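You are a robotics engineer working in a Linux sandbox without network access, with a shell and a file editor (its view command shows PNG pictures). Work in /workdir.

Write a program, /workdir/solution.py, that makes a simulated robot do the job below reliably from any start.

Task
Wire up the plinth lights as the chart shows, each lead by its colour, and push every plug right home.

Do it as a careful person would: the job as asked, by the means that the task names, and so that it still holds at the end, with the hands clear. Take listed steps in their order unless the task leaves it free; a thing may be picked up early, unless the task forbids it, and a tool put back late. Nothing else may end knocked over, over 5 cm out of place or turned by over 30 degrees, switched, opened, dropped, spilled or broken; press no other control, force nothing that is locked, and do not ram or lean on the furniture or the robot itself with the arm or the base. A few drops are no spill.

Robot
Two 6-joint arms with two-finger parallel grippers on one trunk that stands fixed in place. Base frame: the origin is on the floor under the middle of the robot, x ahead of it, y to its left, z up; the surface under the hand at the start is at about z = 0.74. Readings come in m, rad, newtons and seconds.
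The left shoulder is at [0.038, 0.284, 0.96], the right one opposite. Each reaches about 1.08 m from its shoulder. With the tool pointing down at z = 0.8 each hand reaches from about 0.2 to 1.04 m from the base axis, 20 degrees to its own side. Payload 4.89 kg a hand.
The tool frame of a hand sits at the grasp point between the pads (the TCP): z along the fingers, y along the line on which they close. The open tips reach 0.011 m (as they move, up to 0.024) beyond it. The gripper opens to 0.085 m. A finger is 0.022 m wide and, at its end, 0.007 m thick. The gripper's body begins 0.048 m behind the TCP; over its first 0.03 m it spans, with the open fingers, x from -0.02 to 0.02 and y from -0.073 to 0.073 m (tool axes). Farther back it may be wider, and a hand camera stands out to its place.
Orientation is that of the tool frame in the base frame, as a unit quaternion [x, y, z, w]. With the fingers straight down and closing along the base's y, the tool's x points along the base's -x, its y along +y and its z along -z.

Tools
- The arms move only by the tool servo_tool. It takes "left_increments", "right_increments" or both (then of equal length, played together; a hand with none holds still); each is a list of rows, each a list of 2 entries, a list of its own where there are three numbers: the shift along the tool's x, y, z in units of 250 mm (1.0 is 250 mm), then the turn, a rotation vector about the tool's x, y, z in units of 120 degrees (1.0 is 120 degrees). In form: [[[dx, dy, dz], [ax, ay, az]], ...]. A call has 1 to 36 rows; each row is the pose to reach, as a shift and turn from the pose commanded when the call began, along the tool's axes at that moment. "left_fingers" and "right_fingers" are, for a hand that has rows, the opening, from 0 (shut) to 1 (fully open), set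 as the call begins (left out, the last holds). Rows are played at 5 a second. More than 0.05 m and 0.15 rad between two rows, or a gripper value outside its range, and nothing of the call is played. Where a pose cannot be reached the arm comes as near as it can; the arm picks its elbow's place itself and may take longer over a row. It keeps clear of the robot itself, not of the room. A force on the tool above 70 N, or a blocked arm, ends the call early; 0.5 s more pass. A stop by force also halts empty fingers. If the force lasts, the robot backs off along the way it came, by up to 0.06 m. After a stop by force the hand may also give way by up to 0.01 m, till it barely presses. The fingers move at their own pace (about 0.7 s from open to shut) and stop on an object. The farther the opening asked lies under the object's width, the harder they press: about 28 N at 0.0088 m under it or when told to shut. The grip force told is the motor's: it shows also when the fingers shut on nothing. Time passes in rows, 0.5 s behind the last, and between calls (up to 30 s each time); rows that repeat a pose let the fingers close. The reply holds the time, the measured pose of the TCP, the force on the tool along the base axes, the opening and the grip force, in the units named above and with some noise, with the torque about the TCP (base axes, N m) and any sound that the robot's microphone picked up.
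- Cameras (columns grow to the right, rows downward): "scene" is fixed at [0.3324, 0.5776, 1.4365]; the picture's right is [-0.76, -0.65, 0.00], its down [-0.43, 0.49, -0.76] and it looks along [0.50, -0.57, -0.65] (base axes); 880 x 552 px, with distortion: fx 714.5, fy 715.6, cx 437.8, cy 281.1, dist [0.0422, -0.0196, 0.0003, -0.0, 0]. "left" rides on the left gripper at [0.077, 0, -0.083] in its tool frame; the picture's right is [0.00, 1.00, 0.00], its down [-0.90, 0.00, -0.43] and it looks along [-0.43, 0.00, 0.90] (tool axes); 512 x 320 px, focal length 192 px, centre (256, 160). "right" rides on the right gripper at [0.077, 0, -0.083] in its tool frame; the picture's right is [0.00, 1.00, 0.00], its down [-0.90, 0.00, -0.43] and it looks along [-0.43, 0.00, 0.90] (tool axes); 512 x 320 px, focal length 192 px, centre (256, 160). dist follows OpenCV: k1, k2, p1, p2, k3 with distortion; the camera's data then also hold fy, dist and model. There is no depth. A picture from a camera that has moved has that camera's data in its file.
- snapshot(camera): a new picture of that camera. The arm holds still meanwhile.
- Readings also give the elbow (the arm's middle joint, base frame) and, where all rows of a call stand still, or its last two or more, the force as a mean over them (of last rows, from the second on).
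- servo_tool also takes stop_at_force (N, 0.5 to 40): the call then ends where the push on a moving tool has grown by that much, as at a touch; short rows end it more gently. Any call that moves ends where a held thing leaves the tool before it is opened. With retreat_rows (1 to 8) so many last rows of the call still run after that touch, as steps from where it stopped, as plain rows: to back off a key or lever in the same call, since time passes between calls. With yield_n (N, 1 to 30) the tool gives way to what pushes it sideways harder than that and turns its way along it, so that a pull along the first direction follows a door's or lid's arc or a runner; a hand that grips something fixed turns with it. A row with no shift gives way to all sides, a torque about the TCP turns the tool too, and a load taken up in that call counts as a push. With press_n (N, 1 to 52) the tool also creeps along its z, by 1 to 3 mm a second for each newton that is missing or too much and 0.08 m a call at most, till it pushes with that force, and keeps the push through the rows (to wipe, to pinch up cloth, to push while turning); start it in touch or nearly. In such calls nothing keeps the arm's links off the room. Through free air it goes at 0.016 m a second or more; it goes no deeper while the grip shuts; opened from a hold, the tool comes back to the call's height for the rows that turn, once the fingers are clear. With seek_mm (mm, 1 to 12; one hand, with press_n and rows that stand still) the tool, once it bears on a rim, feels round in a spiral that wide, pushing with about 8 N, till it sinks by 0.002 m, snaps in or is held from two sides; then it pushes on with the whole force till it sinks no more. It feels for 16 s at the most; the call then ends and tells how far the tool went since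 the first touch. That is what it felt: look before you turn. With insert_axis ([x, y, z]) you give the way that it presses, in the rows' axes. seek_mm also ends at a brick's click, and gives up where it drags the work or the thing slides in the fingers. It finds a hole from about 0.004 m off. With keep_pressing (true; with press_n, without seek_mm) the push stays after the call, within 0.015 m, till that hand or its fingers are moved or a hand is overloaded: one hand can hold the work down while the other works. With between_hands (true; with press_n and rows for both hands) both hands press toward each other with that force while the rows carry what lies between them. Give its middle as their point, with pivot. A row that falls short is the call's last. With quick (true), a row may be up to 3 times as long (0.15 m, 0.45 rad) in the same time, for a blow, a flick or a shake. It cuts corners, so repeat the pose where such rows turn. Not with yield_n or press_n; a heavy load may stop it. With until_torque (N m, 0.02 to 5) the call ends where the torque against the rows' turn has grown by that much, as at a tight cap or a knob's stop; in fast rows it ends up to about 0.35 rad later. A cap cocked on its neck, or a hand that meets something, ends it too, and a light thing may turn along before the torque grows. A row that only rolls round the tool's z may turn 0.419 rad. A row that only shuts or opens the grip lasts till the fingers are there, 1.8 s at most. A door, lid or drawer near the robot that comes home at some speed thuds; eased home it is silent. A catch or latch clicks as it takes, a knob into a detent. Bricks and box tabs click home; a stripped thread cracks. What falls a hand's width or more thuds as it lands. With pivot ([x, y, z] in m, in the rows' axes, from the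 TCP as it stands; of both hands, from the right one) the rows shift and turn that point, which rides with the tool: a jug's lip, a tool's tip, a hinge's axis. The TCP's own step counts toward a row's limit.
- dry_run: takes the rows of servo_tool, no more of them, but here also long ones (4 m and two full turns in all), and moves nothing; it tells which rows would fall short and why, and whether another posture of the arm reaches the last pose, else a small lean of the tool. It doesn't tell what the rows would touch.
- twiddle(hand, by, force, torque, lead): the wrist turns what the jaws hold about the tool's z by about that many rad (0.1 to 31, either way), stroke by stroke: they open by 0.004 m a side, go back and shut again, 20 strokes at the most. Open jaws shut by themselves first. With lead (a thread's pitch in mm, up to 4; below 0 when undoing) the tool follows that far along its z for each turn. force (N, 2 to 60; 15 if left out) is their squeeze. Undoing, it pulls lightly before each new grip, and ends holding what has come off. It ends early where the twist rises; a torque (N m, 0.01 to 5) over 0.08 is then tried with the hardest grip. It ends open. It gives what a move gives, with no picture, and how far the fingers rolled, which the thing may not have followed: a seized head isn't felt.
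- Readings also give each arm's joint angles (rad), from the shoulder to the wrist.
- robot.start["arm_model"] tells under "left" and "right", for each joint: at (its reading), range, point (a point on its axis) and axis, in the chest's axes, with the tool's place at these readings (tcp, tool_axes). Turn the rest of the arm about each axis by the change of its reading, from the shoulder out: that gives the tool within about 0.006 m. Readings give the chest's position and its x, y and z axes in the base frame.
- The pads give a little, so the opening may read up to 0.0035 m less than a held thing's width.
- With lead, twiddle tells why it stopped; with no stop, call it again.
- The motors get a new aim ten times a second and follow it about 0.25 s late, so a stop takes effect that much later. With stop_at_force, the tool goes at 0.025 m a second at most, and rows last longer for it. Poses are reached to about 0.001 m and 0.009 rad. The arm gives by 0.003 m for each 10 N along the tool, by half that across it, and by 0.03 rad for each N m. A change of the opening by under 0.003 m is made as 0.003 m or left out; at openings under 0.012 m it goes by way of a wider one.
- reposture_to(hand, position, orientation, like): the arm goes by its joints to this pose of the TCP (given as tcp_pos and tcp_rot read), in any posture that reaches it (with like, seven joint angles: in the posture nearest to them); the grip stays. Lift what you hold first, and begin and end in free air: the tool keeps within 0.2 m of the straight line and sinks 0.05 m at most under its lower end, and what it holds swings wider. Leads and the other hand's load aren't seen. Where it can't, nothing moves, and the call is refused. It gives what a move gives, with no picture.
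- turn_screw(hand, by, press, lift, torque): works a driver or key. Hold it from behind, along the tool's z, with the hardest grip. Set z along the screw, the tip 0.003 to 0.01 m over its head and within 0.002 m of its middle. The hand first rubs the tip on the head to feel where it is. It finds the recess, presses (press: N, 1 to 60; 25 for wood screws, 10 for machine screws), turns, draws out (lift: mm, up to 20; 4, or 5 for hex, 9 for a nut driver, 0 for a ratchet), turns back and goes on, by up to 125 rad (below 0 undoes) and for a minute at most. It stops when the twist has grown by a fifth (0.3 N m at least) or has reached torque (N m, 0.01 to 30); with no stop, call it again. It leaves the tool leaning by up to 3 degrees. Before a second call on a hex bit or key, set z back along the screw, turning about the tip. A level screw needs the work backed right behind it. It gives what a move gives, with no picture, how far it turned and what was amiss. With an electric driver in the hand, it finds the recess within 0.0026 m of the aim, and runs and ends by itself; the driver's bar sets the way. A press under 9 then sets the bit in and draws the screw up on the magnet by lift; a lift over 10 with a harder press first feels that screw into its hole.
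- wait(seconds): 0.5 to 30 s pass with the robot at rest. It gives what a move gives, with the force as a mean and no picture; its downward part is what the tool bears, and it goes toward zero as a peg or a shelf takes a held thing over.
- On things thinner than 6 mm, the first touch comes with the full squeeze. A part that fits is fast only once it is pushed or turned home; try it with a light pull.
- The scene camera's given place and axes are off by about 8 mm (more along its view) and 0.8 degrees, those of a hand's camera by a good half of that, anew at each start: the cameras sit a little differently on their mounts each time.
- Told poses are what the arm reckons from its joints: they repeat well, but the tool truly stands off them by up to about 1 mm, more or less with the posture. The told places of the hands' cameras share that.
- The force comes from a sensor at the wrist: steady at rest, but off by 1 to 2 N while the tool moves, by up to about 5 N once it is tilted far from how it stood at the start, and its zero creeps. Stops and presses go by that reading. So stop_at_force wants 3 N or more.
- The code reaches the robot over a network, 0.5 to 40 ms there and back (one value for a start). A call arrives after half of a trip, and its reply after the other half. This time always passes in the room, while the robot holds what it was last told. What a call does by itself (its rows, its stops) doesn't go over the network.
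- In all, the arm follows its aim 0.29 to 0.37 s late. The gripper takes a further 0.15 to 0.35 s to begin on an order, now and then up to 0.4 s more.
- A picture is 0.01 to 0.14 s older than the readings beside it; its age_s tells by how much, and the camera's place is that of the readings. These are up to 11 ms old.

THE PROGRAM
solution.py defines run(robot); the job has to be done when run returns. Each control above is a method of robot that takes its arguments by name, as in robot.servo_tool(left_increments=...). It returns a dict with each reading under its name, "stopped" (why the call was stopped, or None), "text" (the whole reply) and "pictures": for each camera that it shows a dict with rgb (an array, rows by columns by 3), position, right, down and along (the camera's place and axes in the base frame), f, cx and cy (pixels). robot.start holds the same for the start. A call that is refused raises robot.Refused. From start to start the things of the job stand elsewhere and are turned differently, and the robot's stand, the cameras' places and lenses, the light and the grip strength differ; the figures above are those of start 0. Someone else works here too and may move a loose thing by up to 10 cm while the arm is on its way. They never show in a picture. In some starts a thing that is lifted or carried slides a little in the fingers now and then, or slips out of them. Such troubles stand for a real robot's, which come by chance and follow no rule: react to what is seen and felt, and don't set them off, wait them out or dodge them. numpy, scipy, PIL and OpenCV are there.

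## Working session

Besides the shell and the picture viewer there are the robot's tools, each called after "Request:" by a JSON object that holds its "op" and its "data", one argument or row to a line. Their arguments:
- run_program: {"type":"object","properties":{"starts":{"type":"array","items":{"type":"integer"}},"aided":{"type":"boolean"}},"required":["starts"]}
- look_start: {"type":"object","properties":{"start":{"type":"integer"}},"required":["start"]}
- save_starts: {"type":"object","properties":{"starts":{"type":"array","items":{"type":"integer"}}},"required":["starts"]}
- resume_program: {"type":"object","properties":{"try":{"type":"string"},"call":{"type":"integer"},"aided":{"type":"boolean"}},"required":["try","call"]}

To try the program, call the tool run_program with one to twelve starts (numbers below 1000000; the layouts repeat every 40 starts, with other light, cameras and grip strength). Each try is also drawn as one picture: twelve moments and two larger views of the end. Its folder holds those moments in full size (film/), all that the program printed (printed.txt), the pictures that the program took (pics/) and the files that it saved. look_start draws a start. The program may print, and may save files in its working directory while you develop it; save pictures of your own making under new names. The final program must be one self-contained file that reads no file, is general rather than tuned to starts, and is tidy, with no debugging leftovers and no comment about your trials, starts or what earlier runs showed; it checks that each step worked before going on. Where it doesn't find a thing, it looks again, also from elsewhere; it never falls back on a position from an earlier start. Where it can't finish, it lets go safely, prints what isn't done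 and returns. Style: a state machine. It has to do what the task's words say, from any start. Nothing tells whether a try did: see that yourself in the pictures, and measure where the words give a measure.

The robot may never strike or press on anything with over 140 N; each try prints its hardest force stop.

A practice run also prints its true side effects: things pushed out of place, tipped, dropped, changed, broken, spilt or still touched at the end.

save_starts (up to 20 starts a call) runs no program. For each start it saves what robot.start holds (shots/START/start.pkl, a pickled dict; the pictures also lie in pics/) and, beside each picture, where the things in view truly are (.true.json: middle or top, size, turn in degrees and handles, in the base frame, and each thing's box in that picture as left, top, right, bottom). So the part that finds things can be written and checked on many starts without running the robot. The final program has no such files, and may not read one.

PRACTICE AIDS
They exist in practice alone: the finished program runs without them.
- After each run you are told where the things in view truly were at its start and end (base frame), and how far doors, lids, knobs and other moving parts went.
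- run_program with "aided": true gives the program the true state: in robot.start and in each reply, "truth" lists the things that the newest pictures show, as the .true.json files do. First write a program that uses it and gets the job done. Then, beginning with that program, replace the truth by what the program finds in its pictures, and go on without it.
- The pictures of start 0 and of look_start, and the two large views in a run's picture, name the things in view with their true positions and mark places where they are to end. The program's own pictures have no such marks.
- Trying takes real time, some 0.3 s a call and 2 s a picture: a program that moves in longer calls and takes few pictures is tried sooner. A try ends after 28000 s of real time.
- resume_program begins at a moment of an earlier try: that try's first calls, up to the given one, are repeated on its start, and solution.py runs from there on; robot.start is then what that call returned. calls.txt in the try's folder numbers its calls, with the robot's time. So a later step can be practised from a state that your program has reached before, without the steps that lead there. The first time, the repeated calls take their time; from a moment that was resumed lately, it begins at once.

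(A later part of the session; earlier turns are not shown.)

```bash
cd /workdir && cat src/a_head.py | head -330
```

```text
"""Wire up the plinth lights: twelve plugs of six leads into a row of seven boxes.

All work is done in the bench frame: its origin lies on the table in the plane of the
boxes' fronts, x runs into the boxes, y along the row to the left, z up. Units: m, rad, N.
"""
import itertools
import re
from collections import Counter
from dataclasses import dataclass
from enum import Enum, auto

import cv2
import numpy as np
from scipy import ndimage
from scipy.optimize import least_squares
from scipy.sparse import csr_matrix
from scipy.sparse.csgraph import dijkstra
from scipy.spatial import cKDTree
from scipy.spatial.transform import Rotation

# ---------------------------------------------------------------- the job and its parts

CHART = {
    "black": ("SUPPLY OUT", "CONTROLLER POWER"),
    "white": ("DIMMER OUT", "CONTROLLER DIM"),
    "yellow": ("CONTROLLER SENSE", "SENSOR OUT"),
    "red": ("CONTROLLER LIGHT", "PLINTH 1 IN"),
    "blue": ("PLINTH 1 OUT", "PLINTH 2 IN"),
    "green": ("PLINTH 2 OUT", "PLINTH 3 IN"),
}
COLOUR_FOR = {socket: colour for colour, sockets in CHART.items() for socket in sockets}
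SOCKETS = {  # place along the row, width and height of the mouth
    "SUPPLY OUT": (0.315, 0.0065, 0.0065),
    "DIMMER OUT": (0.233, 0.0046, 0.0046),
    "CONTROLLER DIM": (0.162, 0.0046, 0.0046),
    "CONTROLLER POWER": (0.124, 0.0065, 0.0065),
    "CONTROLLER LIGHT": (0.086, 0.0065, 0.0065),
    "CONTROLLER SENSE": (0.048, 0.0132, 0.0094),
    "SENSOR OUT": (-0.021, 0.0132, 0.0094),
    "PLINTH 1 IN": (-0.094, 0.0065, 0.0065),
    "PLINTH 1 OUT": (-0.146, 0.0065, 0.0065),
    "PLINTH 2 IN": (-0.216, 0.0065, 0.0065),
    "PLINTH 2 OUT": (-0.268, 0.0065, 0.0065),
    "PLINTH 3 IN": (-0.338, 0.0065, 0.0065),
}
BOXES = [  # left side, right side, depth, shade of the top
    (0.348, 0.281, 0.088, 0.1), (0.260, 0.206, 0.060, 1.0), (0.184, 0.026, 0.060, 1.0),
    (0.006, -0.048, 0.050, 1.0), (-0.070, -0.170, 0.086, 0.85),
    (-0.192, -0.292, 0.086, 0.85), (-0.314, -0.414, 0.086, 0.85),
]
TABLE_Z = 0.74
TABLE_FRONT = -0.25
BOX_HEIGHT = 0.065
SOCKET_Z = 0.034

BODY_LENGTH, BODY_HEIGHT, SLEEVE_LENGTH = 0.028, 0.013, 0.009
BODY_WIDTH = {colour: 0.015 if colour == "yellow" else 0.013 for colour in CHART}
PIN_LENGTH = {colour: {"yellow": 0.013, "white": 0.014}.get(colour, 0.009) for colour in CHART}
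PIN_WIDTH = {colour: {"yellow": 0.012, "white": 0.0035}.get(colour, 0.0055) for colour in CHART}

CORD_LENGTH = {colour: 0.35 if colour in ("black", "red") else 0.294 for colour in CHART}
LINK = 0.002  # spacing of the points of a traced cord
NEUTRAL = ("black", "white")

MAX_OPENING = 0.085
FINGER_WIDTH, FINGER_THICKNESS = 0.022, 0.007
TIP_REACH = 0.024  # of nearly shut fingers, beyond the TCP
HANDS = ("left", "right")
LEANS = (0.15, 0.22, 0.3, 0.38, 0.46)  # of the fingers, forward; more lean gives more reach


# ---------------------------------------------------------------- geometry

def turn(axis, angle):
    return Rotation.from_euler(axis, angle).as_matrix()


def wrap(angle):
    return (angle + np.pi) % (2 * np.pi) - np.pi


def tool_axes(yaw=0.0, lean=0.0):
    """Fingers down, facing along yaw, their tips leant forward by lean."""
    return turn("z", yaw) @ turn("y", -lean) @ np.diag([-1.0, 1.0, -1.0])


@dataclass
class Pose:
    p: np.ndarray
    R: np.ndarray

    def __matmul__(self, other):
        return Pose(self.p + self.R @ other.p, self.R @ other.R)

    def inverse(self):
        return Pose(-self.R.T @ self.p, self.R.T)

    def carry(self, points):
        return np.asarray(points) @ self.R.T + self.p

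    @property
    def heading(self):
        return np.arctan2(self.R[1, 0], self.R[0, 0])

    def at_height(self, z):
        return Pose(np.array([*self.p[:2], z]), self.R)

    def shifted(self, shift):
        return Pose(self.p + np.asarray(shift, float), self.R)

    def towards(self, other, share):
        spin = Rotation.from_matrix(self.R.T @ other.R).as_rotvec()
        return Pose(self.p + share * (other.p - self.p),
                    self.R @ Rotation.from_rotvec(share * spin).as_matrix())

    def gap(self, other):
        return np.linalg.norm(other.p - self.p), Rotation.from_matrix(self.R.T @ other.R).magnitude()


def small_pose(values):
    return Pose(np.array(values[:3], float), Rotation.from_rotvec(values[3:6]).as_matrix())


def level_pose(x, y, z, yaw):
    return Pose(np.array([x, y, z], float), turn("z", yaw))


def tool_pose(x, y, z, yaw=0.0, lean=0.0):
    return Pose(np.array([x, y, z], float), tool_axes(yaw, lean))


# ---------------------------------------------------------------- pictures

class View:
    """A hand camera's picture and the camera's pose (right, down, along)."""

    def __init__(self, picture, pose=None):
        axes = np.stack([picture["right"], picture["down"], picture["along"]], axis=1)
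        self.told = Pose(np.array(picture["position"], float), Rotation.from_matrix(axes).as_matrix())
        self.pose = pose or self.told
        self.rgb = np.asarray(picture["rgb"], np.float32)
        self.grey = self.rgb.mean(axis=2)
        self.f = float(picture["f"])
        self.centre = np.array([picture["cx"], picture["cy"]]) - 0.5
        self.free = self._not_gripper()
        self.colours = None

    def _not_gripper(self):
        """The gripper is the dark thing that reaches in from the picture's lower edge."""
        top = int(0.54 * len(self.grey))
        dark = cv2.GaussianBlur(self.grey, (0, 0), 1.0) < 0.3 * np.percentile(self.grey[:top], 70)
        dark[:top] = False
        dark = cv2.morphologyEx(dark.astype(np.uint8), cv2.MORPH_OPEN, np.ones((3, 3), np.uint8))
        labels = cv2.connectedComponents(dark)[1]
        gripper = np.isin(labels, labels[-1][labels[-1] > 0]).astype(np.uint8)
        gripper = cv2.morphologyEx(gripper, cv2.MORPH_CLOSE, np.ones((11, 11), np.uint8))
        return (1 - cv2.dilate(gripper, np.ones((13, 13), np.uint8))).astype(np.float32)

    def project(self, points, pose=None):
        pose = pose or self.pose
        local = (np.asarray(points) - pose.p) @ pose.R
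        return self.centre + self.f * local[..., :2] / np.maximum(local[..., 2:], 1e-3)

    def sample(self, image, points):
        """The image's values at a two-dimensional array of points in space."""
        uv = np.clip(self.project(points), -50, 2000).astype(np.float32)
        return cv2.remap(image, uv[..., 0], uv[..., 1], cv2.INTER_LINEAR)

    def on_plane(self, axis, value):
        """For each pixel the point where its ray meets a plane across that axis."""
        rows, columns = np.indices(self.grey.shape)
        rays = np.stack([columns - self.centre[0], rows - self.centre[1],
                         np.full(rows.shape, self.f)], axis=-1) @ self.pose.R.T
        slope = np.where(np.abs(rays[..., axis]) < 1e-6, 1e-6, rays[..., axis])
        reach = (value - self.pose.p[axis]) / slope
        return self.pose.p + rays * np.where(reach > 0, reach, 1.0)[..., None]


def grid(xs, ys, z):
    x, y = np.meshgrid(xs, ys, indexing="ij")
    return np.stack([x, y, np.full(x.shape, z)], axis=-1)


# ---------------------------------------------------------------- finding the row of boxes

def row_template(step):
    """How the boxes' tops look from above, and the place of its first cell."""
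    corner = (-0.03, -0.44)
    x, y = np.meshgrid(np.arange(corner[0], 0.1, step), np.arange(corner[1], 0.36, step), indexing="ij")
    shades = np.full(x.shape, 0.5, np.float32)
    for left, right, depth, shade in BOXES:
        shades[(y < left) & (y > right) & (x > 0) & (x < depth)] = shade
    for left, right, _, _ in BOXES[-3:]:
        shades[np.hypot(x - 0.052, y - (left + right) / 2) < 0.029] = 1.05  # lamp
    shades[np.hypot(x - 0.04, y - SOCKETS["DIMMER OUT"][0]) < 0.016] = 0.2  # knob
    shades[(abs(x - 0.055) < 0.016) & (abs(y - SOCKETS["SUPPLY OUT"][0]) < 0.028)] = 0.8  # label
    return shades, corner


def locate_row(views):
    """The bench frame, roughly, from views in the base frame; with the quality of the match."""
    step = 0.003
    template, corner = row_template(step)
    ones = np.ones_like(template)
    cells = grid(np.arange(0.6, 1.15, step), np.arange(-0.72, 0.66, step), TABLE_Z + BOX_HEIGHT)

    def slide(image, kernel):
        return cv2.matchTemplate(image, kernel, cv2.TM_CCORR)

    best = (-1.0, None)
    for yaw in np.radians(np.arange(-12, 13)):
        points = cells @ turn("z", yaw).T
        total, weight = 0.0, 0.1 * template.size
        for view in views:
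            seen = view.sample(view.free, points)
            shade = view.sample(view.grey, points) / 255
            count = slide(seen, ones) + 1
            sum_shade, sum_template = slide(shade * seen, ones), slide(seen, template)
            cross = slide(shade * seen, template) - sum_shade * sum_template / count
            spread = ((slide(shade ** 2 * seen, ones) - sum_shade ** 2 / count)
                      * (slide(seen, template ** 2) - sum_template ** 2 / count))
            total = total + count * cross / np.sqrt(np.maximum(spread, 1.0))
            weight = weight + count
        match = total / weight
        cell = np.unravel_index(match.argmax(), match.shape)
        if match[cell] > best[0]:
            x, y, _ = turn("z", yaw) @ (cells[cell] - [*corner, 0])
            best = (float(match[cell]), level_pose(x, y, TABLE_Z, yaw))
    return best


def socket_point(name):
    return np.array([0.0, SOCKETS[name][0], SOCKET_Z])


def seated(socket, gap=0.0):
    """A plug's pose in line with the socket, its body that far from the box."""
    return level_pose(-BODY_LENGTH / 2 - gap, SOCKETS[socket][0], SOCKET_Z, 0.0)


def dark_spots(view):
    """Compact dark spots on the boxes' fronts: their y, z and width."""
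    step = 0.0005
    ys = np.arange(-0.17, 0.17, step) + view.pose.p[1] - view.pose.R[1, 2] / view.pose.R[0, 2] * view.pose.p[0]
    zs = SOCKET_Z + np.arange(-0.026, 0.026, step)
    z, y = np.meshgrid(zs, ys, indexing="ij")
    points = np.stack([np.zeros_like(y), y, z], axis=-1)
    shade = cv2.GaussianBlur(view.sample(view.grey, points), (0, 0), 0.8)
    seen = view.sample(view.free, points) > 0.99
    around = cv2.morphologyEx(cv2.GaussianBlur(shade, (0, 0), 1.5), cv2.MORPH_CLOSE, np.ones((31, 31), np.uint8))
    darkness = 1 - shade / np.maximum(around, 1)
    count, labels, boxes, _ = cv2.connectedComponentsWithStats((darkness > 0.42).astype(np.uint8))
    spots = []
    for label in range(1, count):
        width, height, area = boxes[label, 2:]
        if not (5 <= height <= 24 and 0.65 <= width / height <= 1.8 and area >= 0.66 * width * height):
            continue
        inner = cv2.dilate((labels == label).astype(np.uint8), np.ones((7, 7), np.uint8))
        ring = cv2.dilate(inner, np.ones((5, 5), np.uint8)) > inner
        if not seen[ring].all() or darkness[ring].max() > 0.36:
            continue
        weight = np.clip(darkness - np.median(darkness[ring]) - 0.08, 0, 0.5) * inner
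        spots.append([np.sum(weight * y) / weight.sum(), np.sum(weight * z) / weight.sum(), width * step])
    return np.array(spots).reshape(-1, 3)


def match_sockets(view, slack):
    """The sockets that the view shows, with their pixels; the view may be off by slack."""
    spots = dark_spots(view)
    names = list(SOCKETS)
    model = np.array([[SOCKETS[name][0], SOCKET_Z, SOCKETS[name][1]] for name in names])
    alike = np.abs(spots[:, None, 2] - model[None, :, 2]) < 0.0035
    apart = np.linalg.norm(spots[:, None, :2] - model[None, :, :2], axis=2)
    best = (0.0, [])
    for spot, socket in zip(*np.nonzero(alike & (apart < slack))):
        for scale in np.arange(1 - 9 * slack, 1 + 9 * slack, 0.015):
            moved = spots[spot, :2] + scale * (model[:, :2] - model[socket, :2])
            misses = np.linalg.norm(spots[:, None, :2] - moved[None], axis=2)
            pairs = list(zip(*np.nonzero(alike & (misses < 0.003))))
            score = sum(1 - misses[pair] / 0.006 for pair in pairs) - 0.5 * apart[spot, socket] / slack
            if len(pairs) >= 2 and score > best[0]:
                best = (score, pairs)
    return [(names[socket], view.project([0.0, *spots[spot, :2]])) for spot, socket in best[1]]


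def calibrate(views, rough):
    """Solve for the bench frame and the camera's seat on its mount from views of the sockets.

    Returns both, or None where the sightings don't agree.
    """
    def unpack(values):
        return level_pose(*values[:4]), small_pose(values[4:])

    guess = np.array([*rough.p, rough.heading, 0, 0, 0, 0, 0, 0])
    doubt = np.array([0.02, 0.02, 0.003, 0.05, 0.015, 0.015, 0.015, 0.03, 0.03, 0.03])
    values = guess
    for slack in (0.035, 0.015, 0.008, 0.005):
        bench, seat = unpack(values)
        sightings = []
        for view in views:
            view.pose = bench.inverse() @ view.told @ seat
            found = match_sockets(view, slack)
            if found:
                sightings.append((view, np.array([socket_point(name) for name, _ in found]),
                                  np.array([pixel for _, pixel in found])))
        if len(sightings) < 4:
            return None

        def errors(trial):
            bench, seat = unpack(trial)
            return np.concatenate([(view.project(points, bench.inverse() @ view.told @ seat) - pixels).ravel()
                                   for view, points, pixels in sightings] + [(trial - guess) / doubt])

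        fit = least_squares(errors, values, loss="soft_l1", f_scale=0.4, x_scale=doubt)
        values = fit.x
    misses = np.linalg.norm(fit.fun[:-len(guess)].reshape(-1, 2), axis=1)
    if np.sum(misses < 1.0) < max(11, 0.8 * len(misses)):
        return None
    return unpack(values)
```

```bash
cd /workdir && cat src/b_plugs.py src/c_arms.py
```

```text
# ---------------------------------------------------------------- finding leads and plugs

def ramp(values, zero, one):
    return np.clip((values - zero) / (one - zero), 0, 1).astype(np.float32)


def hue_maps(rgb, table_colour):
    """How far each pixel is red, yellow, green or blue, from 0 to 1."""
    balanced = rgb * (table_colour.mean() / table_colour)
    r, g, b = np.moveaxis(balanced, 2, 0)
    top = balanced.max(axis=2) + 10
    return {
        "red": ramp((r - np.maximum(g, b)) / top, 0.2, 0.5) * ramp((g - b) / np.maximum(r - b, 1), 0.35, 0.2),
        "yellow": ramp((np.minimum(r, g) - b) / top, 0.14, 0.42) * ramp((g - b) / np.maximum(r - b, 1), 0.48, 0.6),
        "green": ramp((g - np.maximum(r, b)) / top, 0.06, 0.26),
        "blue": ramp((b - np.maximum(r, g)) / top, 0.08, 0.32),
    }


def classify(view):
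    """Give the view a map for each lead's colour, and a mask of where these maps hold."""
    if view.colours is not None:
        return
    x, y, _ = np.moveaxis(view.on_plane(2, 0.0), 2, 0)
    usable = (x < -0.002) & (view.free > 0.5)
    table = usable & (x > TABLE_FRONT) & (y > -0.45) & (y < 0.37)
    rgb = cv2.GaussianBlur(view.rgb, (0, 0), 0.5)
    view.table_colour = np.median(rgb[table if table.sum() > 500 else view.free > 0.5], axis=0) + 1
    view.colours = hue_maps(rgb, view.table_colour)
    hued = cv2.dilate((sum(view.colours.values()) > 0.3).astype(np.uint8), np.ones((3, 3), np.uint8)) > 0

    balanced = rgb / view.table_colour
    tint = (balanced.max(axis=2) - balanced.min(axis=2)) / (balanced.max(axis=2) + 0.1)
    grey = rgb.mean(axis=2)
    plain = (usable & ~hued & (tint < 0.3)).astype(np.float32)
    window = 2 * int(np.clip(0.026 * view.f / max(view.pose.p[2], 0.05), 12, 45)) + 1
    for _ in range(2):
        nearby = cv2.GaussianBlur(grey * plain, (0, 0), window / 5) + 1e-6 * view.table_colour.mean()
        nearby /= cv2.GaussianBlur(plain, (0, 0), window / 5) + 1e-6
        ground = cv2.medianBlur(np.where(plain > 0, grey, nearby).astype(np.uint8), window)
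        view.contrast = grey / (ground + 1.0)
        plain *= cv2.erode((np.abs(view.contrast - 1) < 0.25).astype(np.uint8), np.ones((3, 3), np.uint8))
    neutral = ~hued & usable
    view.colours["white"] = ramp(view.contrast, 1.1, 1.6) * neutral * ramp(tint, 0.45, 0.35)
    view.colours["black"] = ramp(view.contrast, 0.9, 0.55) * neutral * ramp(tint, 0.4, 0.3)
    view.usable = usable.astype(np.float32)


def solid_map(view, colour):
    """The colour's map, with the glossy tops of black plugs filled in."""
    found = view.colours[colour]
    if colour != "black":
        return found
    size = 2 * int(0.0065 * view.f / max(view.pose.p[2], 0.05)) + 1
    closed = cv2.morphologyEx(found, cv2.MORPH_CLOSE, cv2.getStructuringElement(cv2.MORPH_ELLIPSE, (size, size)))
    return np.maximum(found, closed * ramp(view.contrast, 1.1, 0.9))


def past_plugs(view, sockets):
    """A mask of the pixels that don't show the plugs in these sockets."""
    mask = np.ones(view.grey.shape, np.float32)
    corners = np.array(list(itertools.product((-0.028, 0.014), (-0.009, 0.009), (-0.008, 0.008))))
    for socket in sockets:
        pixels = np.clip(view.project(seated(socket).carry(corners)), -5000, 5000)
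        cv2.fillConvexPoly(mask, cv2.convexHull(np.rint(pixels).astype(np.int32)), 0.0)
    return mask


def evenly(line):
    """The line with its points LINK apart."""
    run = np.concatenate([[0], np.cumsum(np.linalg.norm(np.diff(line, axis=0), axis=1))])
    return np.column_stack([np.interp(np.arange(0, run[-1] + LINK, LINK), run, values) for values in line.T])


def intersections(first, second):
    """Where two lines cross: the index on each, and the place."""
    def cross(a, b):
        return a[..., 0] * b[..., 1] - a[..., 1] * b[..., 0]

    u, v, apart = np.diff(first, axis=0)[:, None], np.diff(second, axis=0)[None], second[None, :-1] - first[:-1, None]
    slant = np.where(np.abs(cross(u, v)) > 1e-9, cross(u, v), np.inf)
    s, t = cross(apart, v) / slant, cross(apart, u) / slant
    return [(i, j, first[i] + s[i, j] * u[i, 0]) for i, j in np.argwhere((s > 0) & (s <= 1) & (t > 0) & (t <= 1))]


class Plan:
    """The table seen from above, pieced together from views: a map for each colour."""

    STEP = 0.0015

    def __init__(self, views, x_range, y_range, filled=()):
        self.cells = grid(np.arange(*x_range, self.STEP), np.arange(*y_range, self.STEP), 0.008)
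        weights = []
        for view in views:
            classify(view)
            rays = self.cells - view.pose.p
            steepness = -rays[..., 2] / np.linalg.norm(rays, axis=2)
            weights.append(view.sample(view.usable * past_plugs(view, filled), self.cells) * np.maximum(steepness, 0.1) ** 24)
        total = sum(weights) + 1e-12
        self.seen = (total > 1e-7).astype(np.float32)
        self.maps = {colour: (sum(weight * view.sample(solid_map(view, colour), self.cells)
                                  for view, weight in zip(views, weights)) / total).astype(np.float32)
                     for colour in CHART}
        self.rgb = (25 + sum((weight / total)[..., None] * view.sample(view.rgb * (100 / view.table_colour), self.cells)
                             for view, weight in zip(views, weights))).astype(np.float32)

    def points(self, colour):
        return self.cells[self.maps[colour] > 0.6]

    def at(self, image, points):
        """The image's values at these places on the table."""
        index = ((np.asarray(points)[:, :2] - self.cells[0, 0, :2]) / self.STEP).astype(np.float32)[None]
        return cv2.remap(image, index[..., 1], index[..., 0], cv2.INTER_LINEAR, borderMode=cv2.BORDER_REPLICATE)[0]

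    def trace(self, colour, start, end=None):
        """The line of a cord from one place to another, or else to where it is last seen."""
        line = self._follow(colour, start, end)
        if end is not None and len(line) * LINK < 0.6 * CORD_LENGTH[colour]:  # it has cut off a loop
            line = self._follow(colour, start, None)
            line = evenly(np.vstack([line, self._follow(colour, line[-1], end, line[20:-4])]))
        return line

    def _follow(self, colour, start, end, taken=()):
        own = cv2.GaussianBlur(self.maps[colour], (0, 0), 0.8)
        for place in taken:
            cv2.circle(own, np.rint((place - self.cells[0, 0, :2]) / self.STEP).astype(int)[::-1].tolist(), 2, 0.3, -1)
        hidden = np.maximum(sum(self.maps[name] for name in CHART if name not in (colour, "black")) > 0.3, 1 - self.seen)
        hidden = np.maximum(cv2.dilate(hidden, np.ones((3, 3), np.uint8)), self.cells[..., 0] < TABLE_FRONT - 0.005)
        toll = (1 + np.where(hidden > 0, 12, 60) * ramp(own, 0.75, 0.05) ** 2).ravel()
        index = np.arange(own.size).reshape(own.shape)
        pairs = ((index[:-1], index[1:], 1), (index[:, :-1], index[:, 1:], 1),
                 (index[:-1, :-1], index[1:, 1:], 2 ** 0.5), (index[:-1, 1:], index[1:, :-1], 2 ** 0.5))
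        tails, heads, lengths = (np.concatenate([np.broadcast_to(pair[k], pair[0].shape).ravel() for pair in pairs])
                                 for k in range(3))
        graph = csr_matrix((lengths * (toll[tails] + toll[heads]), (tails, heads)), shape=(own.size, own.size))
        places = self.cells[..., :2].reshape(-1, 2)
        first = np.linalg.norm(places - start[:2], axis=1).argmin()
        costs, before = dijkstra(graph, directed=False, indices=first, return_predecessors=True)
        if end is None:
            parts = ndimage.label(ndimage.binary_dilation(own > 0.5, iterations=5))[0].ravel()
            lead = np.bincount(parts[own.ravel() > 0.5], minlength=1).argmax()
            chain = [(costs * (parts == lead) * (own.ravel() > 0.5)).argmax()]
        else:
            chain = [np.linalg.norm(places - end[:2], axis=1).argmin()]
        while chain[-1] != first:
            chain.append(before[chain[-1]])
        return evenly(ndimage.gaussian_filter1d(places[chain[::-1]], 2.5, axis=0, mode="nearest"))

    def crossings(self, first, second):
        """Where two traced lines cross: the index on each, and whether the first is on top."""
        found = []
        for i, j, place in intersections(first, second):
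            if place[0] < TABLE_FRONT:
                continue
            looks = [self.at(self.rgb, line[np.clip(k + np.array([-9, -7, -5, 5, 7, 9]), 0, len(line) - 1)])
                     for line, k in ((first, i), (second, j))]
            unlike = [np.linalg.norm(np.log(np.median(look, axis=0) / self.at(self.rgb, [place])[0])) for look in looks]
            found.append((i, j, unlike[0] < unlike[1]))
        return found

    def plugs(self, colour, count):
        """The likeliest loose plugs of this colour as (score, pose), the best first."""
        own = self.maps[colour]
        others = sum(self.maps[name] for name in CHART if name not in (colour, "black"))
        evidence = ((2 * own - 1) * (1 - 0.8 * np.clip(others, 0, 1) * (1 - own)) * self.seen).astype(np.float32)
        headings = np.radians(np.arange(-180, 180, 10))
        scores = []
        for heading in headings:
            body, cord, around = (cv2.filter2D(evidence, -1, kernel, borderType=cv2.BORDER_CONSTANT)
                                  for kernel in self._kernels(colour, heading))
            scores.append(np.minimum(0.45 * body + 0.2 * cord - 0.35 * around, body + 0.25))
        scores = np.array(scores)
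        best = scores.max(axis=0) * (self.cells[..., 0] < -0.012)
        found = []
        while len(found) < count and best.max() > 0.3:
            cell = np.unravel_index(best.argmax(), best.shape)
            x, y, _ = self.cells[cell]
            found.append((float(best[cell]), level_pose(x, y, BODY_HEIGHT / 2, headings[scores[:, *cell].argmax()])))
            best[np.linalg.norm(self.cells - self.cells[cell], axis=2) < 0.016] = 0
        return found

    def _kernels(self, colour, heading):
        offsets = np.arange(-24, 25) * self.STEP
        along, across, _ = np.moveaxis(grid(offsets, offsets, 0) @ turn("z", heading), 2, 0)
        across, half, end = np.abs(across), BODY_WIDTH[colour] / 2, BODY_LENGTH / 2
        body = (np.abs(along) < end - 0.001) & (across < half - 0.001)
        cord = (along < -end - 0.002) & (along > -end - 0.016) & (across < 0.002)
        flanks = (np.abs(along) < end) & (across > half + 0.003) & (across < half + 0.007)
        front = (along > end + 0.003) & (along < end + 0.018) & (across < half) & (across > 0.002)
        shoulders = (along < -end - 0.005) & (along > -end - 0.014) & (across > 0.0055) & (across < 0.009)
        around = flanks | front | shoulders
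        return [(part / part.sum()).astype(np.float32) for part in (body, cord, around)]


def outline_distance(corners, pixels):
    """Signed distance of the pixels from the convex outline of the corners, negative inside."""
    hull = corners[cv2.convexHull(corners.astype(np.float32), returnPoints=False)[:, 0]]
    edges = np.roll(hull, -1, axis=0) - hull
    normals = np.stack([edges[:, 1], -edges[:, 0]], axis=1) / (np.linalg.norm(edges, axis=1)[:, None] + 1e-9)
    return (pixels @ normals.T - np.sum(hull * normals, axis=1)).max(axis=1)


class PlugShape:
    """A plug's body and sleeve in its own frame: x toward the pin, origin in the body's middle."""

    ROUNDING = 0.0012

    def __init__(self, colour):
        half = np.array([BODY_LENGTH, BODY_WIDTH[colour], BODY_HEIGHT]) / 2 - self.ROUNDING
        self.body = half * np.array(list(itertools.product((-1, 1), repeat=3)))
        angles = np.arange(8) * np.pi / 4
        self.sleeve = np.array([[x, radius * np.cos(a), radius * np.sin(a)] for a in angles for x, radius in
                                ((-BODY_LENGTH / 2, 0.004), (-BODY_LENGTH / 2 - SLEEVE_LENGTH, 0.0028))])
        self.cord = np.array([-BODY_LENGTH / 2 - SLEEVE_LENGTH - 0.004, 0, 0])
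        self.pin = np.array([[x, y * PIN_WIDTH[colour] / 2, z] for x in (0.015, 0.014 + PIN_LENGTH[colour])
                             for y in (-1, 1) for z in (-0.002, 0.002)])

    def distance(self, view, pose, pixels):
        scale = view.f / ((pose.p - view.pose.p) @ view.pose.R[:, 2])
        body = outline_distance(view.project(pose.carry(self.body)), pixels) - self.ROUNDING * scale
        return np.minimum(body, outline_distance(view.project(pose.carry(self.sleeve)), pixels))

    def band(self, view, pose, colour, width):
        """The pixels along the outline that tell for or against the plug, and what they tell."""
        corners = view.project(pose.carry(np.vstack([self.body, self.sleeve])))
        low = np.clip(corners.min(axis=0) - width - 3, 0, view.grey.shape[::-1]).astype(int)
        high = np.clip(corners.max(axis=0) + width + 4, 0, view.grey.shape[::-1]).astype(int)
        pixels = np.mgrid[low[0]:high[0], low[1]:high[1]].reshape(2, -1).T
        index = (pixels[:, 1], pixels[:, 0])
        scale = view.f / ((pose.p - view.pose.p) @ view.pose.R[:, 2])
        keep = ((np.abs(self.distance(view, pose, pixels)) < width) & (view.usable[index] > 0.5)
                & (other_leads(view, colour)[index] < 0.4)
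                & (np.linalg.norm(pixels - view.project(pose.carry(self.cord)), axis=1) > 0.0065 * scale))
        if colour in NEUTRAL:
            keep &= outline_distance(view.project(pose.carry(self.pin)), pixels) > 0.5
        return pixels[keep].astype(float), solid_map(view, colour)[index][keep]


def other_leads(view, colour):
    """How far each pixel shows a lead of another colour."""
    maps = [view.colours[name] for name in CHART if name not in (colour, "black")]
    if colour != "black":
        maps.append(view.colours["black"] * ramp(view.contrast, 0.55, 0.4))
    return np.clip(sum(maps), 0, 1)


def fit_plug(views, colour, pose):
    """Fit the outline of a plug that lies on the table to the views.

    Returns the pose and the misfit: 0 for a perfect outline, about 0.5 for none at all.
    """
    def placed(values):
        return pose @ level_pose(values[0], values[1], 0.0, values[2])

    shape = PlugShape(colour)
    doubt = np.array([0.004, 0.004, 0.2, 0.3])
    values, misfit = np.zeros(4), 1.0
    for width, softness in ((6.0, 1.6), (4.0, 0.8), (3.0, 0.55)):
        bands = [(view, *shape.band(view, placed(values), colour, width)) for view in views]
        bands = [band for band in bands if len(band[1]) > 40]
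        if not bands:
            return pose, 1.0

        def errors(trial):
            inside = [0.5 - 0.5 * np.tanh((shape.distance(view, placed(trial), pixels) - trial[3]) / (2 * softness))
                      for view, pixels, _ in bands]
            return np.concatenate([np.concatenate(inside) - np.concatenate([seen for _, _, seen in bands]),
                                   0.5 * trial / doubt])

        fit = least_squares(errors, values, x_scale=doubt, loss="soft_l1", f_scale=0.4, max_nfev=12, ftol=1e-3)
        values, misfit = fit.x, float(np.abs(fit.fun[:-4]).mean())
    return placed(values), misfit


# ---------------------------------------------------------------- the arms

class Arm:
    """One arm: its aim, its camera's seat and its own estimate of the bench frame."""

    def __init__(self, name, start):
        self.name = name
        self.side = 1.0 if name == "left" else -1.0
        self.bench = level_pose(0, 0, 0, 0)
        self.seat = level_pose(0, 0, 0, 0)
        self.reply = start
        self.aim = self.told()
        self.camera = self.told().inverse() @ View(start["pictures"][name]).told
        self._measure_links(start)

    def _measure_links(self, start):
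        model = start["arm_model"][self.name]
        points, axes = np.array(model["point"]), np.array(model["axis"])
        across = axes[1] / np.linalg.norm(axes[1])

        def length(a, b):
            return np.linalg.norm((b - a) - (b - a) @ across * across)

        self.shoulder = points[0] + start["chest position"]
        self.span = length(points[1], points[3]) + length(points[3], points[4])
        self.wrist_link = abs((points[6] - points[5]) @ axes[5])
        self.tool_link = abs((np.array(model["tcp"]) - points[5]) @ axes[6])
        self.offset = (np.array(model["tcp"]) - points[0]) @ across

    def stretch(self, pose):
        """How much of its span the arm needs for a pose in the bench frame."""
        pose = self.bench @ pose
        wrist = pose.p - self.tool_link * pose.R[:, 2] - self.shoulder
        bearing = np.arctan2(wrist[1], wrist[0]) - np.arcsin(self.offset / max(np.hypot(*wrist[:2]), 0.2))
        across = np.array([-np.sin(bearing), np.cos(bearing), 0.0])
        link = np.cross(pose.R[:, 2], across)
        elbow_end = wrist - self.offset * across - self.wrist_link * link / np.linalg.norm(link)
        return np.linalg.norm(elbow_end) / self.span

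    def reaches(self, *poses):
        return all(self.stretch(pose) < 0.975 for pose in poses)

    def within_reach(self, pose):
        """The pose, drawn back from the boxes as far as the arm needs."""
        while not self.reaches(pose) and pose.p[0] > TABLE_FRONT:
            pose = pose.shifted([-0.005, 0, 0])
        return pose

    def told(self):
        return Pose(np.array(self.reply[self.name + "_tcp_pos"], float),
                    Rotation.from_quat(self.reply[self.name + "_tcp_rot"]).as_matrix())

    @property
    def pose(self):
        return self.bench.inverse() @ self.told()

    @property
    def target(self):
        return self.bench.inverse() @ self.aim

    @property
    def force(self):
        return self.bench.R.T @ np.array(self.reply[self.name + "_ft_force"], float)

    @property
    def opening(self):
        return self.reply[self.name + "_grip_width"]

    @property
    def squeeze(self):
        return self.reply[self.name + "_grip_force"]


class Rig:
    """Moves the arms through poses in the bench frame and takes their pictures."""

    def __init__(self, robot):
        self.robot = robot
        self.arms = {name: Arm(name, robot.start) for name in HANDS}
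        self.snapped = False  # whether a plug has been heard to snap home since this was cleared

    def other(self, arm):
        return self.arms["right" if arm.name == "left" else "left"]

    def move(self, arm, *path, **options):
        return self.move_all({arm: path}, **options)

    def move_all(self, paths, opening=None, step=0.045, rest=2, in_touch=False, **options):
        """Play the arms' paths together. Returns why they stopped early, or None."""
        tracks = {arm: self._track(arm, path, step) for arm, path in paths.items()}
        length = max(len(track) for track in tracks.values()) + rest
        for first in range(0, length, 36):
            call, aims = dict(options), {}
            for arm, track in tracks.items():
                poses = (track + track[-1:] * length)[first:min(first + 36, length)]
                call[arm.name + "_increments"] = [self._row(arm.aim.inverse() @ pose) for pose in poses]
                if opening is not None:
                    call[arm.name + "_fingers"] = float(np.clip(opening / MAX_OPENING, 0, 1))
                aims[arm] = poses[-1]
            reply = self.robot.servo_tool(**call)
            self.snapped |= re.search("heard:.*(snap|click)", reply["text"]) is not None
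            for arm in self.arms.values():
                arm.reply = reply
            for arm, aim in aims.items():
                if reply["stopped"] or (not in_touch and aim.gap(arm.told())[0] > 0.004):
                    arm.aim = arm.told()
                else:
                    arm.aim = aim if in_touch else aim.towards(arm.told(), 0.4)
            if reply["stopped"]:
                return reply["stopped"]
        return None

    @staticmethod
    def _track(arm, path, step):
        track, last = [], arm.aim
        for pose in path:
            goal = arm.bench @ pose
            distance, angle = last.gap(goal)
            count = int(max(1, np.ceil(distance / step), np.ceil(angle / 0.13)))
            track += [last.towards(goal, k / count) for k in range(1, count + 1)]
            last = goal
        return track

    @staticmethod
    def _row(change):
        spin = Rotation.from_matrix(change.R).as_rotvec()
        return [(change.p / 0.25).tolist(), (spin / np.radians(120)).tolist()]

    def settle(self, arm, pose):
        """Go to the pose, and make up for what the arm falls short."""
        self.move(arm, pose, step=0.012)
        for _ in range(3):
            if arm.pose.gap(pose)[0] < 0.0007:
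                break
            arm.aim = arm.aim.towards(arm.told(), 0.7)
            self.move(arm, pose)

    def lift_clear(self, arm, height):
        """Rise to that height. Where a cord holds the fingers, give it slack and try again."""
        for _ in range(5):
            pose = arm.pose
            rise = height - pose.p[2]
            if rise < 0.005 or not self.move(arm, pose.shifted([-0.004, 0, min(rise, 0.03)]), pose.shifted([-0.01, 0, rise]),
                                             step=0.006, stop_at_force=5):
                return True
            pull = arm.force * [1, 1, 0]
            self.move(arm, arm.pose.shifted(0.025 * pull / (np.linalg.norm(pull) + 1e-6) - [0, 0, 0.005]),
                      step=0.004, stop_at_force=4)
        return False

    def look(self, arm):
        view = View(self.robot.snapshot(camera=arm.name)["pictures"][arm.name])
        view.pose = arm.bench.inverse() @ view.told @ arm.seat
        return view
```

```bash
cd /workdir && cat src/x_debug.py src/x_resume.py mk.sh mkres.sh resume_table.py; ls runs/014_start15; wc runs/014_start15/log.txt; ls; cat odd.py rec.py t9.py
```

```text
import pickle, time, traceback
def log(*a):
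    with open('log.txt','a') as f: print(*a,file=f)
def fmt(pose):
    return f"{(pose.p[:2]*1000).round(1).tolist()} {np.degrees(pose.heading):.0f}deg"
REC=[]
class Spy:
    def __init__(s,robot): s.r=robot; s.start=robot.start; s.Refused=robot.Refused; s.n=0; s.job=None; s.truth=None; s.state=None
    def __getattr__(s,name):
        def call(**kw):
            s.n+=1
            r=getattr(s.r,name)(**kw); j=s.job
            if name=='snapshot':
                s.truth=r.get('truth'); e=j.errand
                if kw['camera'] in HANDS:
                    a=j.rig.arms[kw['camera']]
                    REC.append(dict(n=s.n,cam=kw['camera'],state=s.state,truth=s.truth,bench=a.bench.__dict__,seat=a.seat.__dict__,tool=a.pose.__dict__,opening=a.opening,
                        colour=e and e.colour,socket=e and e.socket,plug=e and e.plug.__dict__,held=e and e.held and e.held.__dict__,lean=e and e.lean,empty=set(j.empty)))
                    if e and s.truth and s.state not in('survey','calibrate','verify') and (s.state!='inspect' or a.pose.p[2]<0.1):
                        ref=(a.pose@e.held).p if e.held else e.plug.p
                        T=[(a.bench.inverse().carry(t['centre']),t) for t in s.truth if t['name']==e.colour+' plug']
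                        if T:
                            p,t=min(T,key=lambda pt:np.linalg.norm(pt[0]-ref)); yaw=np.radians(t['yaw']+90)
                            p=p+{'yellow':-0.002,'white':-0.0025}.get(e.colour,0)*np.array([np.cos(yaw),np.sin(yaw),0])
                            log(f"    {s.n} look true {(p*1000).round(1).tolist()} yaw {wrap(yaw)*57.3:.0f} tilt {t.get('tilt')} true-est {((p-ref)*1000).round(1).tolist()}")
            elif j.errand and j.errand.arm and s.state not in('survey','inspect','verify'):
                a=j.errand.arm; old=a.reply; a.reply=r
                log(f"    {s.n} t={r['time_s']:.0f} tcp {(a.pose.p*1000).round(1).tolist()} F {a.force.round(1).tolist()} w {a.opening*1000:.1f} g {r[a.name+'_grip_force']} {(r['stopped'] or '').replace('the force on the tool changed by as much as was asked','TOUCH').split('; the commanded')[0].split('):')[-1]}",[l for l in r['text'].split('\n') if l.startswith('heard')] or '','SEEK' if 'seek_mm' in kw else '')
                a.reply=old
            elif r.get('stopped') or 'heard' in r['text']: log('    STOP',s.n,r['stopped'],[l for l in r['text'].split('\n') if l.startswith('heard')])
            return r
        return call
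def hooked(spy):
    job=Wiring(spy); spy.job=job
    def hook(name):
        f=getattr(job,name)
        def g():
            spy.state=name; t=time.process_time(); n=spy.n
            nxt=f(); e=job.errand; extra=''
            if name=='survey':
                L=job.layout; extra=' '.join(sorted({f"{c[:3]}>{x.other[:3]}" for c in CHART for x in L.crossings[c] if x.on_top and (L.wanted[c] or L.wanted[x.other])}))+(f" MISSING {L.missing()}" if L.missing() else '')
            if name in('choose','reseat') and e and e.arm and nxt is not State.VERIFY:
                extra=f"{e.colour} -> {e.socket or fmt(e.spot)} {e.arm.name} lean {e.lean} plug {fmt(e.plug)}"
                if e.tug: extra+=f" tug {(e.tug[0].p[:2]*1000).round().tolist()} -> {(e.tug[1].p[:2]*1000).round().tolist()}"
            if name=='inspect' and e.approach:
                z=tips_pose(e.plug,e.lean,height=0); route=[((p.p-z.p)@e.plug.R*1000).round().astype(int).tolist() for p in e.approach.poses]
                extra=f"plug {fmt(e.plug)} misfit {job.misfit:.2f} open {e.approach.opening:.3f} route {route} back {e.approach.back_out:.3f}"
            elif name=='inspect': extra=f"misfit {getattr(job,'misfit',9):.2f}"
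            if name=='verify': extra=' '.join(f"{COLOUR_FOR[k][:3]}:{g}/{m}" for k,g,m in getattr(job,'gaps',[])); job.gaps=[]
            log(f"{name}[{n+1}-{spy.n}] -> {nxt.name} ({time.process_time()-t:.1f}s) {extra}")
            return nxt
        setattr(job,name,g)
    for st in State:
        if st is not State.DONE: hook(st.name.lower())
    return job
def run(robot):
    job=hooked(Spy(robot))
    try: job.run()
    except Exception:
        log(traceback.format_exc()); raise
    finally: pickle.dump(REC,open('rec.pkl','wb'))
def run(robot):
    d,n,first_state,extra=RESUME[min(RESUME,key=lambda t:abs(t-robot.start['time_s']))]
    R=pickle.load(open(f'/workdir/runs/{d}/rec.pkl','rb'))
    spy=Spy(robot); spy.n=n; now=robot.start; spy.start=pickle.load(open(f"/workdir/shots/{d.split('start')[1]}/start.pkl",'rb'))
    job=hooked(spy)
    for arm in job.rig.arms.values():
        arm.reply=now; arm.aim=arm.told(); r=[x for x in R if x['cam']==arm.name][-1]
        arm.bench=Pose(**r['bench']); arm.seat=Pose(**r['seat'])
    job.empty=set([x for x in R if x['n']>n][0]['empty'])
    exec(extra)
    state=State[first_state]
    try:
        while state is not State.DONE and not (hasattr(job,'stop') and job.stop(job)): state=getattr(job,state.name.lower())()
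        log('LEFT',job.empty,job.unsnapped)
    except Exception:
        log(traceback.format_exc()); raise
    finally: pickle.dump(REC,open('rec.pkl','wb'))
cd /workdir
cat src/[a-f]_*.py > clean.py
if [ "$1" = clean ]; then cp clean.py solution.py; else cat clean.py src/x_debug.py > solution.py; fi
python3 -c "import solution"
cd /workdir; sh mk.sh
cat resume_table.py src/x_resume.py >> solution.py; python3 -c "import solution"
RESUME={622.6:('010_start2',361,'SURVEY',''),325.3:('010_start9',194,'SURVEY','job.stop=lambda j:"CONTROLLER LIGHT" not in j.empty'),602.2:('010_start14',362,'SURVEY',''),575.8:('010_start15',360,'SURVEY',''),
 230.0:('010_start4',144,'RESEAT','job.empty.discard("CONTROLLER DIM"); job.unsnapped.add("CONTROLLER DIM"); job.stop=lambda j:"CONTROLLER DIM" not in j.empty|j.unsnapped; job.layout=type("L",(),dict(free_spot=lambda s,c,k:on_table((-0.085,0.19),(1,0))))()')}
calls.txt
film.png
log.txt
printed.txt
rec.pkl
solution.py
  276  3177 18932 runs/014_start15/log.txt
ba0.py
base.py
clean.py
coarse.py
dev.py
ep.py
mk.sh
mkres.sh
mont.py
odd.py
pics
plan_img.py
rec.py
resume_table.py
runs
shots
snaps.py
solution.py
src
src_v1
start0
t1.py
t2.py
t3.py
t4.py
t5.py
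t6.py
t7.py
t8.py
t9.py
t_cal.py
t_plug.py
v
import sys,glob,re
def episodes(d):
    ep=[]
    cur=[]
    for l in open(d+'/log.txt'):
        if l.startswith('survey') and cur: ep.append(cur); cur=[]
        cur.append(l.rstrip())
    return ep+[cur]
if __name__=='__main__':
  full='-v' in sys.argv
  for d in sorted(glob.glob('/workdir/runs/'+sys.argv[1]),key=lambda d:int(d.split('start')[-1])):
    E=episodes(d); print('==',d.split('/')[-1],len(E)-2,'episodes')
    for e in E:
        t='\n'.join(e); st=[l.split('[')[0] for l in e if re.match(r'[a-z_]+\[',l)]
        if 'find_row' in st and st.count('calibrate')==1 and st.count('find_row')==1: continue
        normal=st==['survey','inspect','grasp','carry','enter','push','release'] and 'snap' in t and 'limit' not in t and 'SEEK' not in t and 'Traceback' not in t
        if normal or st[-1:]==['finish'] and 'Traceback' not in t and len(st)<=3: continue
        if full: print(t); continue
        h=e[0]; i=[l for l in e if l.startswith('inspect')]
        print(' ',re.sub(r'\(.*?s\)|, 6.5|, -0.0, 0.0','',h)[6:],'|',' '.join(st[1:]),'|',' '.join(k for k in('SEEK','limit','snap','left the','Traceback') if k in t),'|',i[0].split('route')[-1] if i and 'route' in i[0] else '')
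import pickle,glob,json,sys,cv2,numpy as np
import clean as S
from mont import mont
class Run:
    def __init__(s,d):
        s.d=d=glob.glob(f'/workdir/runs/{d}')[-1]
        R=pickle.load(open(d+'/rec.pkl','rb'))
        F=sorted(glob.glob(d+'/pics/*.png'),key=lambda f:int(f.split('/')[-1].split('_')[0]))
        F=[f for f in F if not f.split('/')[-1].startswith('000') and 'scene' not in f]
        s.R={}
        for r,f in zip(R,F): r['file']=f; s.R[r['n']]=r
    def bgr(s,n): return cv2.imread(s.R[n]['file'])
    def view(s,n):
        r=s.R[n]; j=json.load(open(r['file'][:-4]+'.json')); j['rgb']=s.bgr(n)[:,:,::-1].copy()
        v=S.View(j); v.pose=S.Pose(**r['bench']).inverse()@v.told@S.Pose(**r['seat']); return v
    def true(s,n,colour=None):
        r=s.R[n]; b=S.Pose(**r['bench']).inverse(); out=[]
        for t in r['truth'] or []:
            c=t['name'].split()[0]
            if t['name'].endswith(' plug') and colour in (None,c):
                yaw=np.radians(t['yaw']+90)
                p=b.carry(t['centre'])+{'yellow':-0.002,'white':-0.0025}.get(c,0)*np.array([np.cos(yaw),np.sin(yaw),0])
                out.append((c,p,S.wrap(yaw),t))
        return out
if __name__=='__main__':
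    r=Run(sys.argv[1]); ims=[]
    for n in map(int,sys.argv[4:]):
        im=r.bgr(n); im=np.clip(im.astype(float)*min(2,120/np.median(im[:170])),0,255).astype(np.uint8)[::-1,::-1].copy()
        cv2.putText(im,str(n),(5,20),0,0.6,(0,255,255),1); ims.append(im)
    mont(ims,'/workdir/v/a.png',int(sys.argv[2]),float(sys.argv[3]))
from plan_img import *
import itertools,time
COL=dict(black=(255,0,255),white=(255,255,0),red=(0,128,255),yellow=(0,255,255),green=(0,255,0),blue=(255,128,0))
class Fake:
    Refused=ValueError
    def __init__(s): s.start=pickle.load(open('shots/4/start.pkl','rb'))
def job_at(r,n):
    ns=[k for k in sorted(r.R) if k>=n][:4]
    job=S.Wiring(Fake()); job.empty=set(r.R[ns[0]]['empty'])
    for k in ns: job.rig.arms[r.R[k]['cam']].bench=S.Pose(**r.R[k]['bench'])
    job.layout=S.Layout(S.Plan([r.view(k) for k in ns],(-0.3,0.0),(-0.5,0.4),job.filled),job.empty)
    return job
def draw(job,name,z=2):
    L=job.layout; P=L.plan
    im=cv2.resize(np.clip((P.rgb-25)*1.2,0,255).astype(np.uint8)[::-1,::-1,::-1],None,fx=z,fy=z,interpolation=cv2.INTER_CUBIC)
    px=lambda p:(int(((P.cells[0,-1,1]-p[1])/P.STEP+.5)*z),int(((P.cells[-1,0,0]-p[0])/P.STEP+.5)*z))
    for c,l in L.lines.items():
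        for p in l[::4]: cv2.circle(im,px(p),1,COL[c],-1)
        for x in L.crossings[c]:
            if x.on_top: cv2.circle(im,px(l[x.index]),9,COL[c],1)
    e=job.errand
    if e:
        cv2.circle(im,px(e.plug.p),22,(255,255,255),1)
        if e.tug: cv2.arrowedLine(im,px(e.tug[0].p),px(e.tug[1].p),(255,255,255),2)
        else: cv2.arrowedLine(im,px(e.plug.p),px((e.spot or S.seated(e.socket)).p),(0,0,0),1)
    cv2.putText(im,name,(5,15),0,0.5,(0,255,255),1)
    return im
if __name__=='__main__':
    ims=[]
    for a in sys.argv[1:]:
        d,n,*m=a.split(':'); r=Run(d); t=time.time(); job=job_at(r,int(n))
        if m: job.misses.update({k:2 for k in S.SOCKETS})
        st=job.choose(); e=job.errand
        print(a,st.name,e and (e.colour,e.socket,e.arm and e.arm.name),job.layout.missing(),round(time.time()-t,1))
        ims.append(draw(job,a+' '+st.name))
    mont(ims,'v/a.png',2,0.75)
```

```bash
cd /workdir && cut -c1-170 runs/014_start15/log.txt | sed -n 1,200p | grep -v "look true" | awk '/^[a-z]/ || /TOUCH|limit|snap/' | head -120
```

```text
survey[361-366] -> CHOOSE (1.9s) blu>gre
choose[367-366] -> INSPECT (0.0s) blue -> PLINTH 2 IN right lean 0.15 plug [-43.5, -297.5] -30deg
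inspect[367-374] -> RELEASE (1.3s) misfit 0.08
release[375-376] -> SURVEY (0.0s) 
survey[377-382] -> CHOOSE (1.9s) blu>gre
choose[383-382] -> TUG (0.2s) blue -> PLINTH 2 IN right lean 0.0 plug [-43.5, -297.5] -30deg tug [-163.0, -185.0] -> [-131.0, -106.0]
tug[383-389] -> RELEASE (0.0s) 
release[390-391] -> SURVEY (0.0s) 
survey[392-397] -> CHOOSE (1.9s) blu>gre
choose[398-397] -> INSPECT (0.0s) blue -> PLINTH 2 IN right lean 0.15 plug [-75.0, -273.5] -50deg
inspect[398-405] -> GRASP (1.4s) plug [-75.0, -272.5] -47deg misfit 0.10 open 0.019 route [[15, -15, 16], [0, 0, 16], [0, 0, 5]] back 0.000
    407 t=651 tcp [-77.7, -267.6, 37.0] F [-0.6, -0.4, 1.8] w 19.1 g 0.0  TOUCH  
grasp[406-407] -> RELEASE (0.0s) 
release[408-409] -> SURVEY (0.0s) 
survey[410-415] -> CHOOSE (1.8s) blu>gre
choose[416-415] -> INSPECT (0.0s) blue -> PLINTH 2 IN right lean 0.15 plug [-72.0, -273.5] -50deg
inspect[416-423] -> GRASP (1.4s) plug [-71.6, -272.9] -48deg misfit 0.10 open 0.019 route [[-60, 0, 2], [0, 0, 2]] back 0.095
grasp[424-427] -> RELEASE (0.0s) 
release[428-429] -> SURVEY (0.0s) 
survey[430-435] -> CHOOSE (2.0s) blu>gre
choose[436-435] -> INSPECT (0.0s) green -> PLINTH 3 IN right lean 0.15 plug [-24.0, -278.0] 10deg
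inspect[436-443] -> RELEASE (1.3s) misfit 0.12
release[444-445] -> SURVEY (0.0s) 
survey[446-451] -> CHOOSE (1.9s) blu>gre
choose[452-451] -> TUG (0.2s) green -> PLINTH 3 IN right lean 0.0 plug [-24.0, -278.0] 10deg tug [-84.0, -228.0] -> [-144.0, -167.0]
    457 t=738 tcp [-88.7, -224.1, 33.7] F [2.1, -1.4, 1.2] w 1.7 g 42.3  TOUCH  
tug[452-458] -> RELEASE (0.0s) 
release[459-460] -> SURVEY (0.0s) 
survey[461-466] -> CHOOSE (1.9s) blu>gre
choose[467-466] -> INSPECT (0.0s) green -> PLINTH 3 IN right lean 0.15 plug [-24.0, -276.5] 10deg
inspect[467-474] -> RELEASE (1.2s) misfit 0.10
release[475-476] -> SURVEY (0.0s) 
survey[477-482] -> CHOOSE (1.8s) blu>gre
choose[483-482] -> TUG (0.2s) green -> PLINTH 3 IN right lean 0.0 plug [-24.0, -278.0] 10deg tug [-85.0, -227.0] -> [-145.0, -167.0]
    488 t=785 tcp [-88.3, -224.9, 33.4] F [2.3, -2.2, 0.7] w 1.7 g 41.6  TOUCH  
tug[483-489] -> RELEASE (0.0s) 
release[490-491] -> SURVEY (0.0s) 
survey[492-497] -> CHOOSE (1.8s) blu>gre
choose[498-497] -> INSPECT (0.0s) green -> PLINTH 3 IN right lean 0.15 plug [-24.0, -278.0] 10deg
inspect[498-505] -> RELEASE (1.2s) misfit 0.10
release[506-507] -> SURVEY (0.0s) 
survey[508-513] -> CHOOSE (1.8s) blu>gre
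choose[514-513] -> TUG (0.2s) blue -> PLINTH 2 IN right lean 0.0 plug [-55.5, -299.0] -50deg tug [-162.0, -183.0] -> [-163.0, -98.0]
tug[514-520] -> RELEASE (0.0s) 
release[521-522] -> SURVEY (0.0s) 
survey[523-528] -> CHOOSE (2.0s) 
choose[529-528] -> INSPECT (0.0s) green -> PLINTH 3 IN right lean 0.3 plug [-27.0, -275.0] -20deg
inspect[529-536] -> RELEASE (1.4s) misfit 0.19
release[537-538] -> SURVEY (0.0s) 
survey[539-544] -> CHOOSE (2.2s) 
choose[545-544] -> INSPECT (0.0s) blue -> PLINTH 2 IN right lean 0.15 plug [-117.0, -249.5] -70deg
inspect[545-552] -> GRASP (1.5s) plug [-117.5, -250.4] -74deg misfit 0.09 open 0.022 route [[0, 0, 5]] back 0.000
grasp[553-557] -> CARRY (0.0s) 
carry[558-559] -> ENTER (0.0s) 
    561 t=904 tcp [-29.6, -216.0, 72.8] F [-0.3, -0.9, 0.2] w 12.8 g 42.0  TOUCH  
    565 t=909 tcp [-27.4, -215.8, 57.9] F [-0.5, -0.5, 0.8] w 12.8 g 41.8  TOUCH  
enter[560-565] -> PUSH (0.0s) 
    566 t=913 tcp [-19.9, -216.3, 58.3] F [-1.3, -0.4, 1.3] w 12.8 g 41.9  TOUCH ['heard: snap'] 
push[566-567] -> RELEASE (0.0s) 
release[568-569] -> SURVEY (0.0s) 
survey[570-575] -> CHOOSE (1.6s) blu>gre
choose[576-575] -> TUG (0.2s) green -> PLINTH 3 IN right lean 0.0 plug [-27.0, -276.5] -10deg tug [-151.0, -223.0] -> [-98.0, -352.0]
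tug[576-583] -> RELEASE (0.1s) 
release[584-585] -> SURVEY (0.0s) 
survey[586-591] -> CHOOSE (1.6s) 
choose[592-591] -> TUG (0.6s) green -> PLINTH 3 IN right lean 0.0 plug [-19.5, -291.5] 40deg tug [-96.0, -246.0] -> [-206.0, -256.0]
    597 t=974 tcp [-100.2, -247.7, 34.0] F [3.3, -1.9, 0.5] w 2.0 g 32.4  TOUCH  
tug[592-598] -> RELEASE (0.0s) 
release[599-600] -> SURVEY (0.0s) 
survey[601-606] -> CHOOSE (1.7s) 
choose[607-606] -> VERIFY (0.0s) 
verify[607-606] -> RESEAT (0.0s) 
reseat[607-612] -> PUSH (0.0s) yellow -> CONTROLLER SENSE left lean 0.15 plug [-14.0, 48.0] 0deg
    613 t=1000 tcp [-25.3, 48.1, 54.9] F [-0.9, 0.8, -0.1] w 14.8 g 41.6  TOUCH  
    614 t=1003 tcp [-25.0, 48.0, 54.8] F [-3.9, 1.6, -0.6] w 14.8 g 41.8  TOUCH  
push[613-615] -> RELEASE (0.0s) 
release[616-617] -> SURVEY (0.0s) 
survey[618-623] -> CHOOSE (1.7s) 
choose[624-623] -> VERIFY (0.0s) 
verify[624-623] -> RESEAT (0.0s) 
reseat[624-629] -> PUSH (0.0s) red -> PLINTH 1 IN right lean 0.15 plug [-14.0, -94.0] 0deg
    630 t=1028 tcp [-25.0, -94.4, 54.5] F [-2.2, -1.5, 2.5] w 13.3 g 42.2  TOUCH  
    631 t=1031 tcp [-24.9, -94.3, 54.3] F [-1.8, -1.5, 2.3] w 12.8 g 42.0  TOUCH  
push[630-632] -> RELEASE (0.0s) 
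release[633-634] -> SURVEY (0.0s) 
survey[635-640] -> CHOOSE (1.6s) 
choose[641-640] -> VERIFY (0.0s) 
verify[641-640] -> RESEAT (0.0s) 
reseat[641-646] -> PUSH (0.0s) blue -> PLINTH 1 OUT right lean 0.15 plug [-14.0, -146.0] 0deg
    647 t=1056 tcp [-25.3, -146.2, 55.0] F [-1.0, -0.8, 1.0] w 12.8 g 41.9  TOUCH  
    648 t=1059 tcp [-25.2, -146.2, 54.8] F [-1.3, -1.2, 0.3] w 12.8 g 41.1  TOUCH  
```

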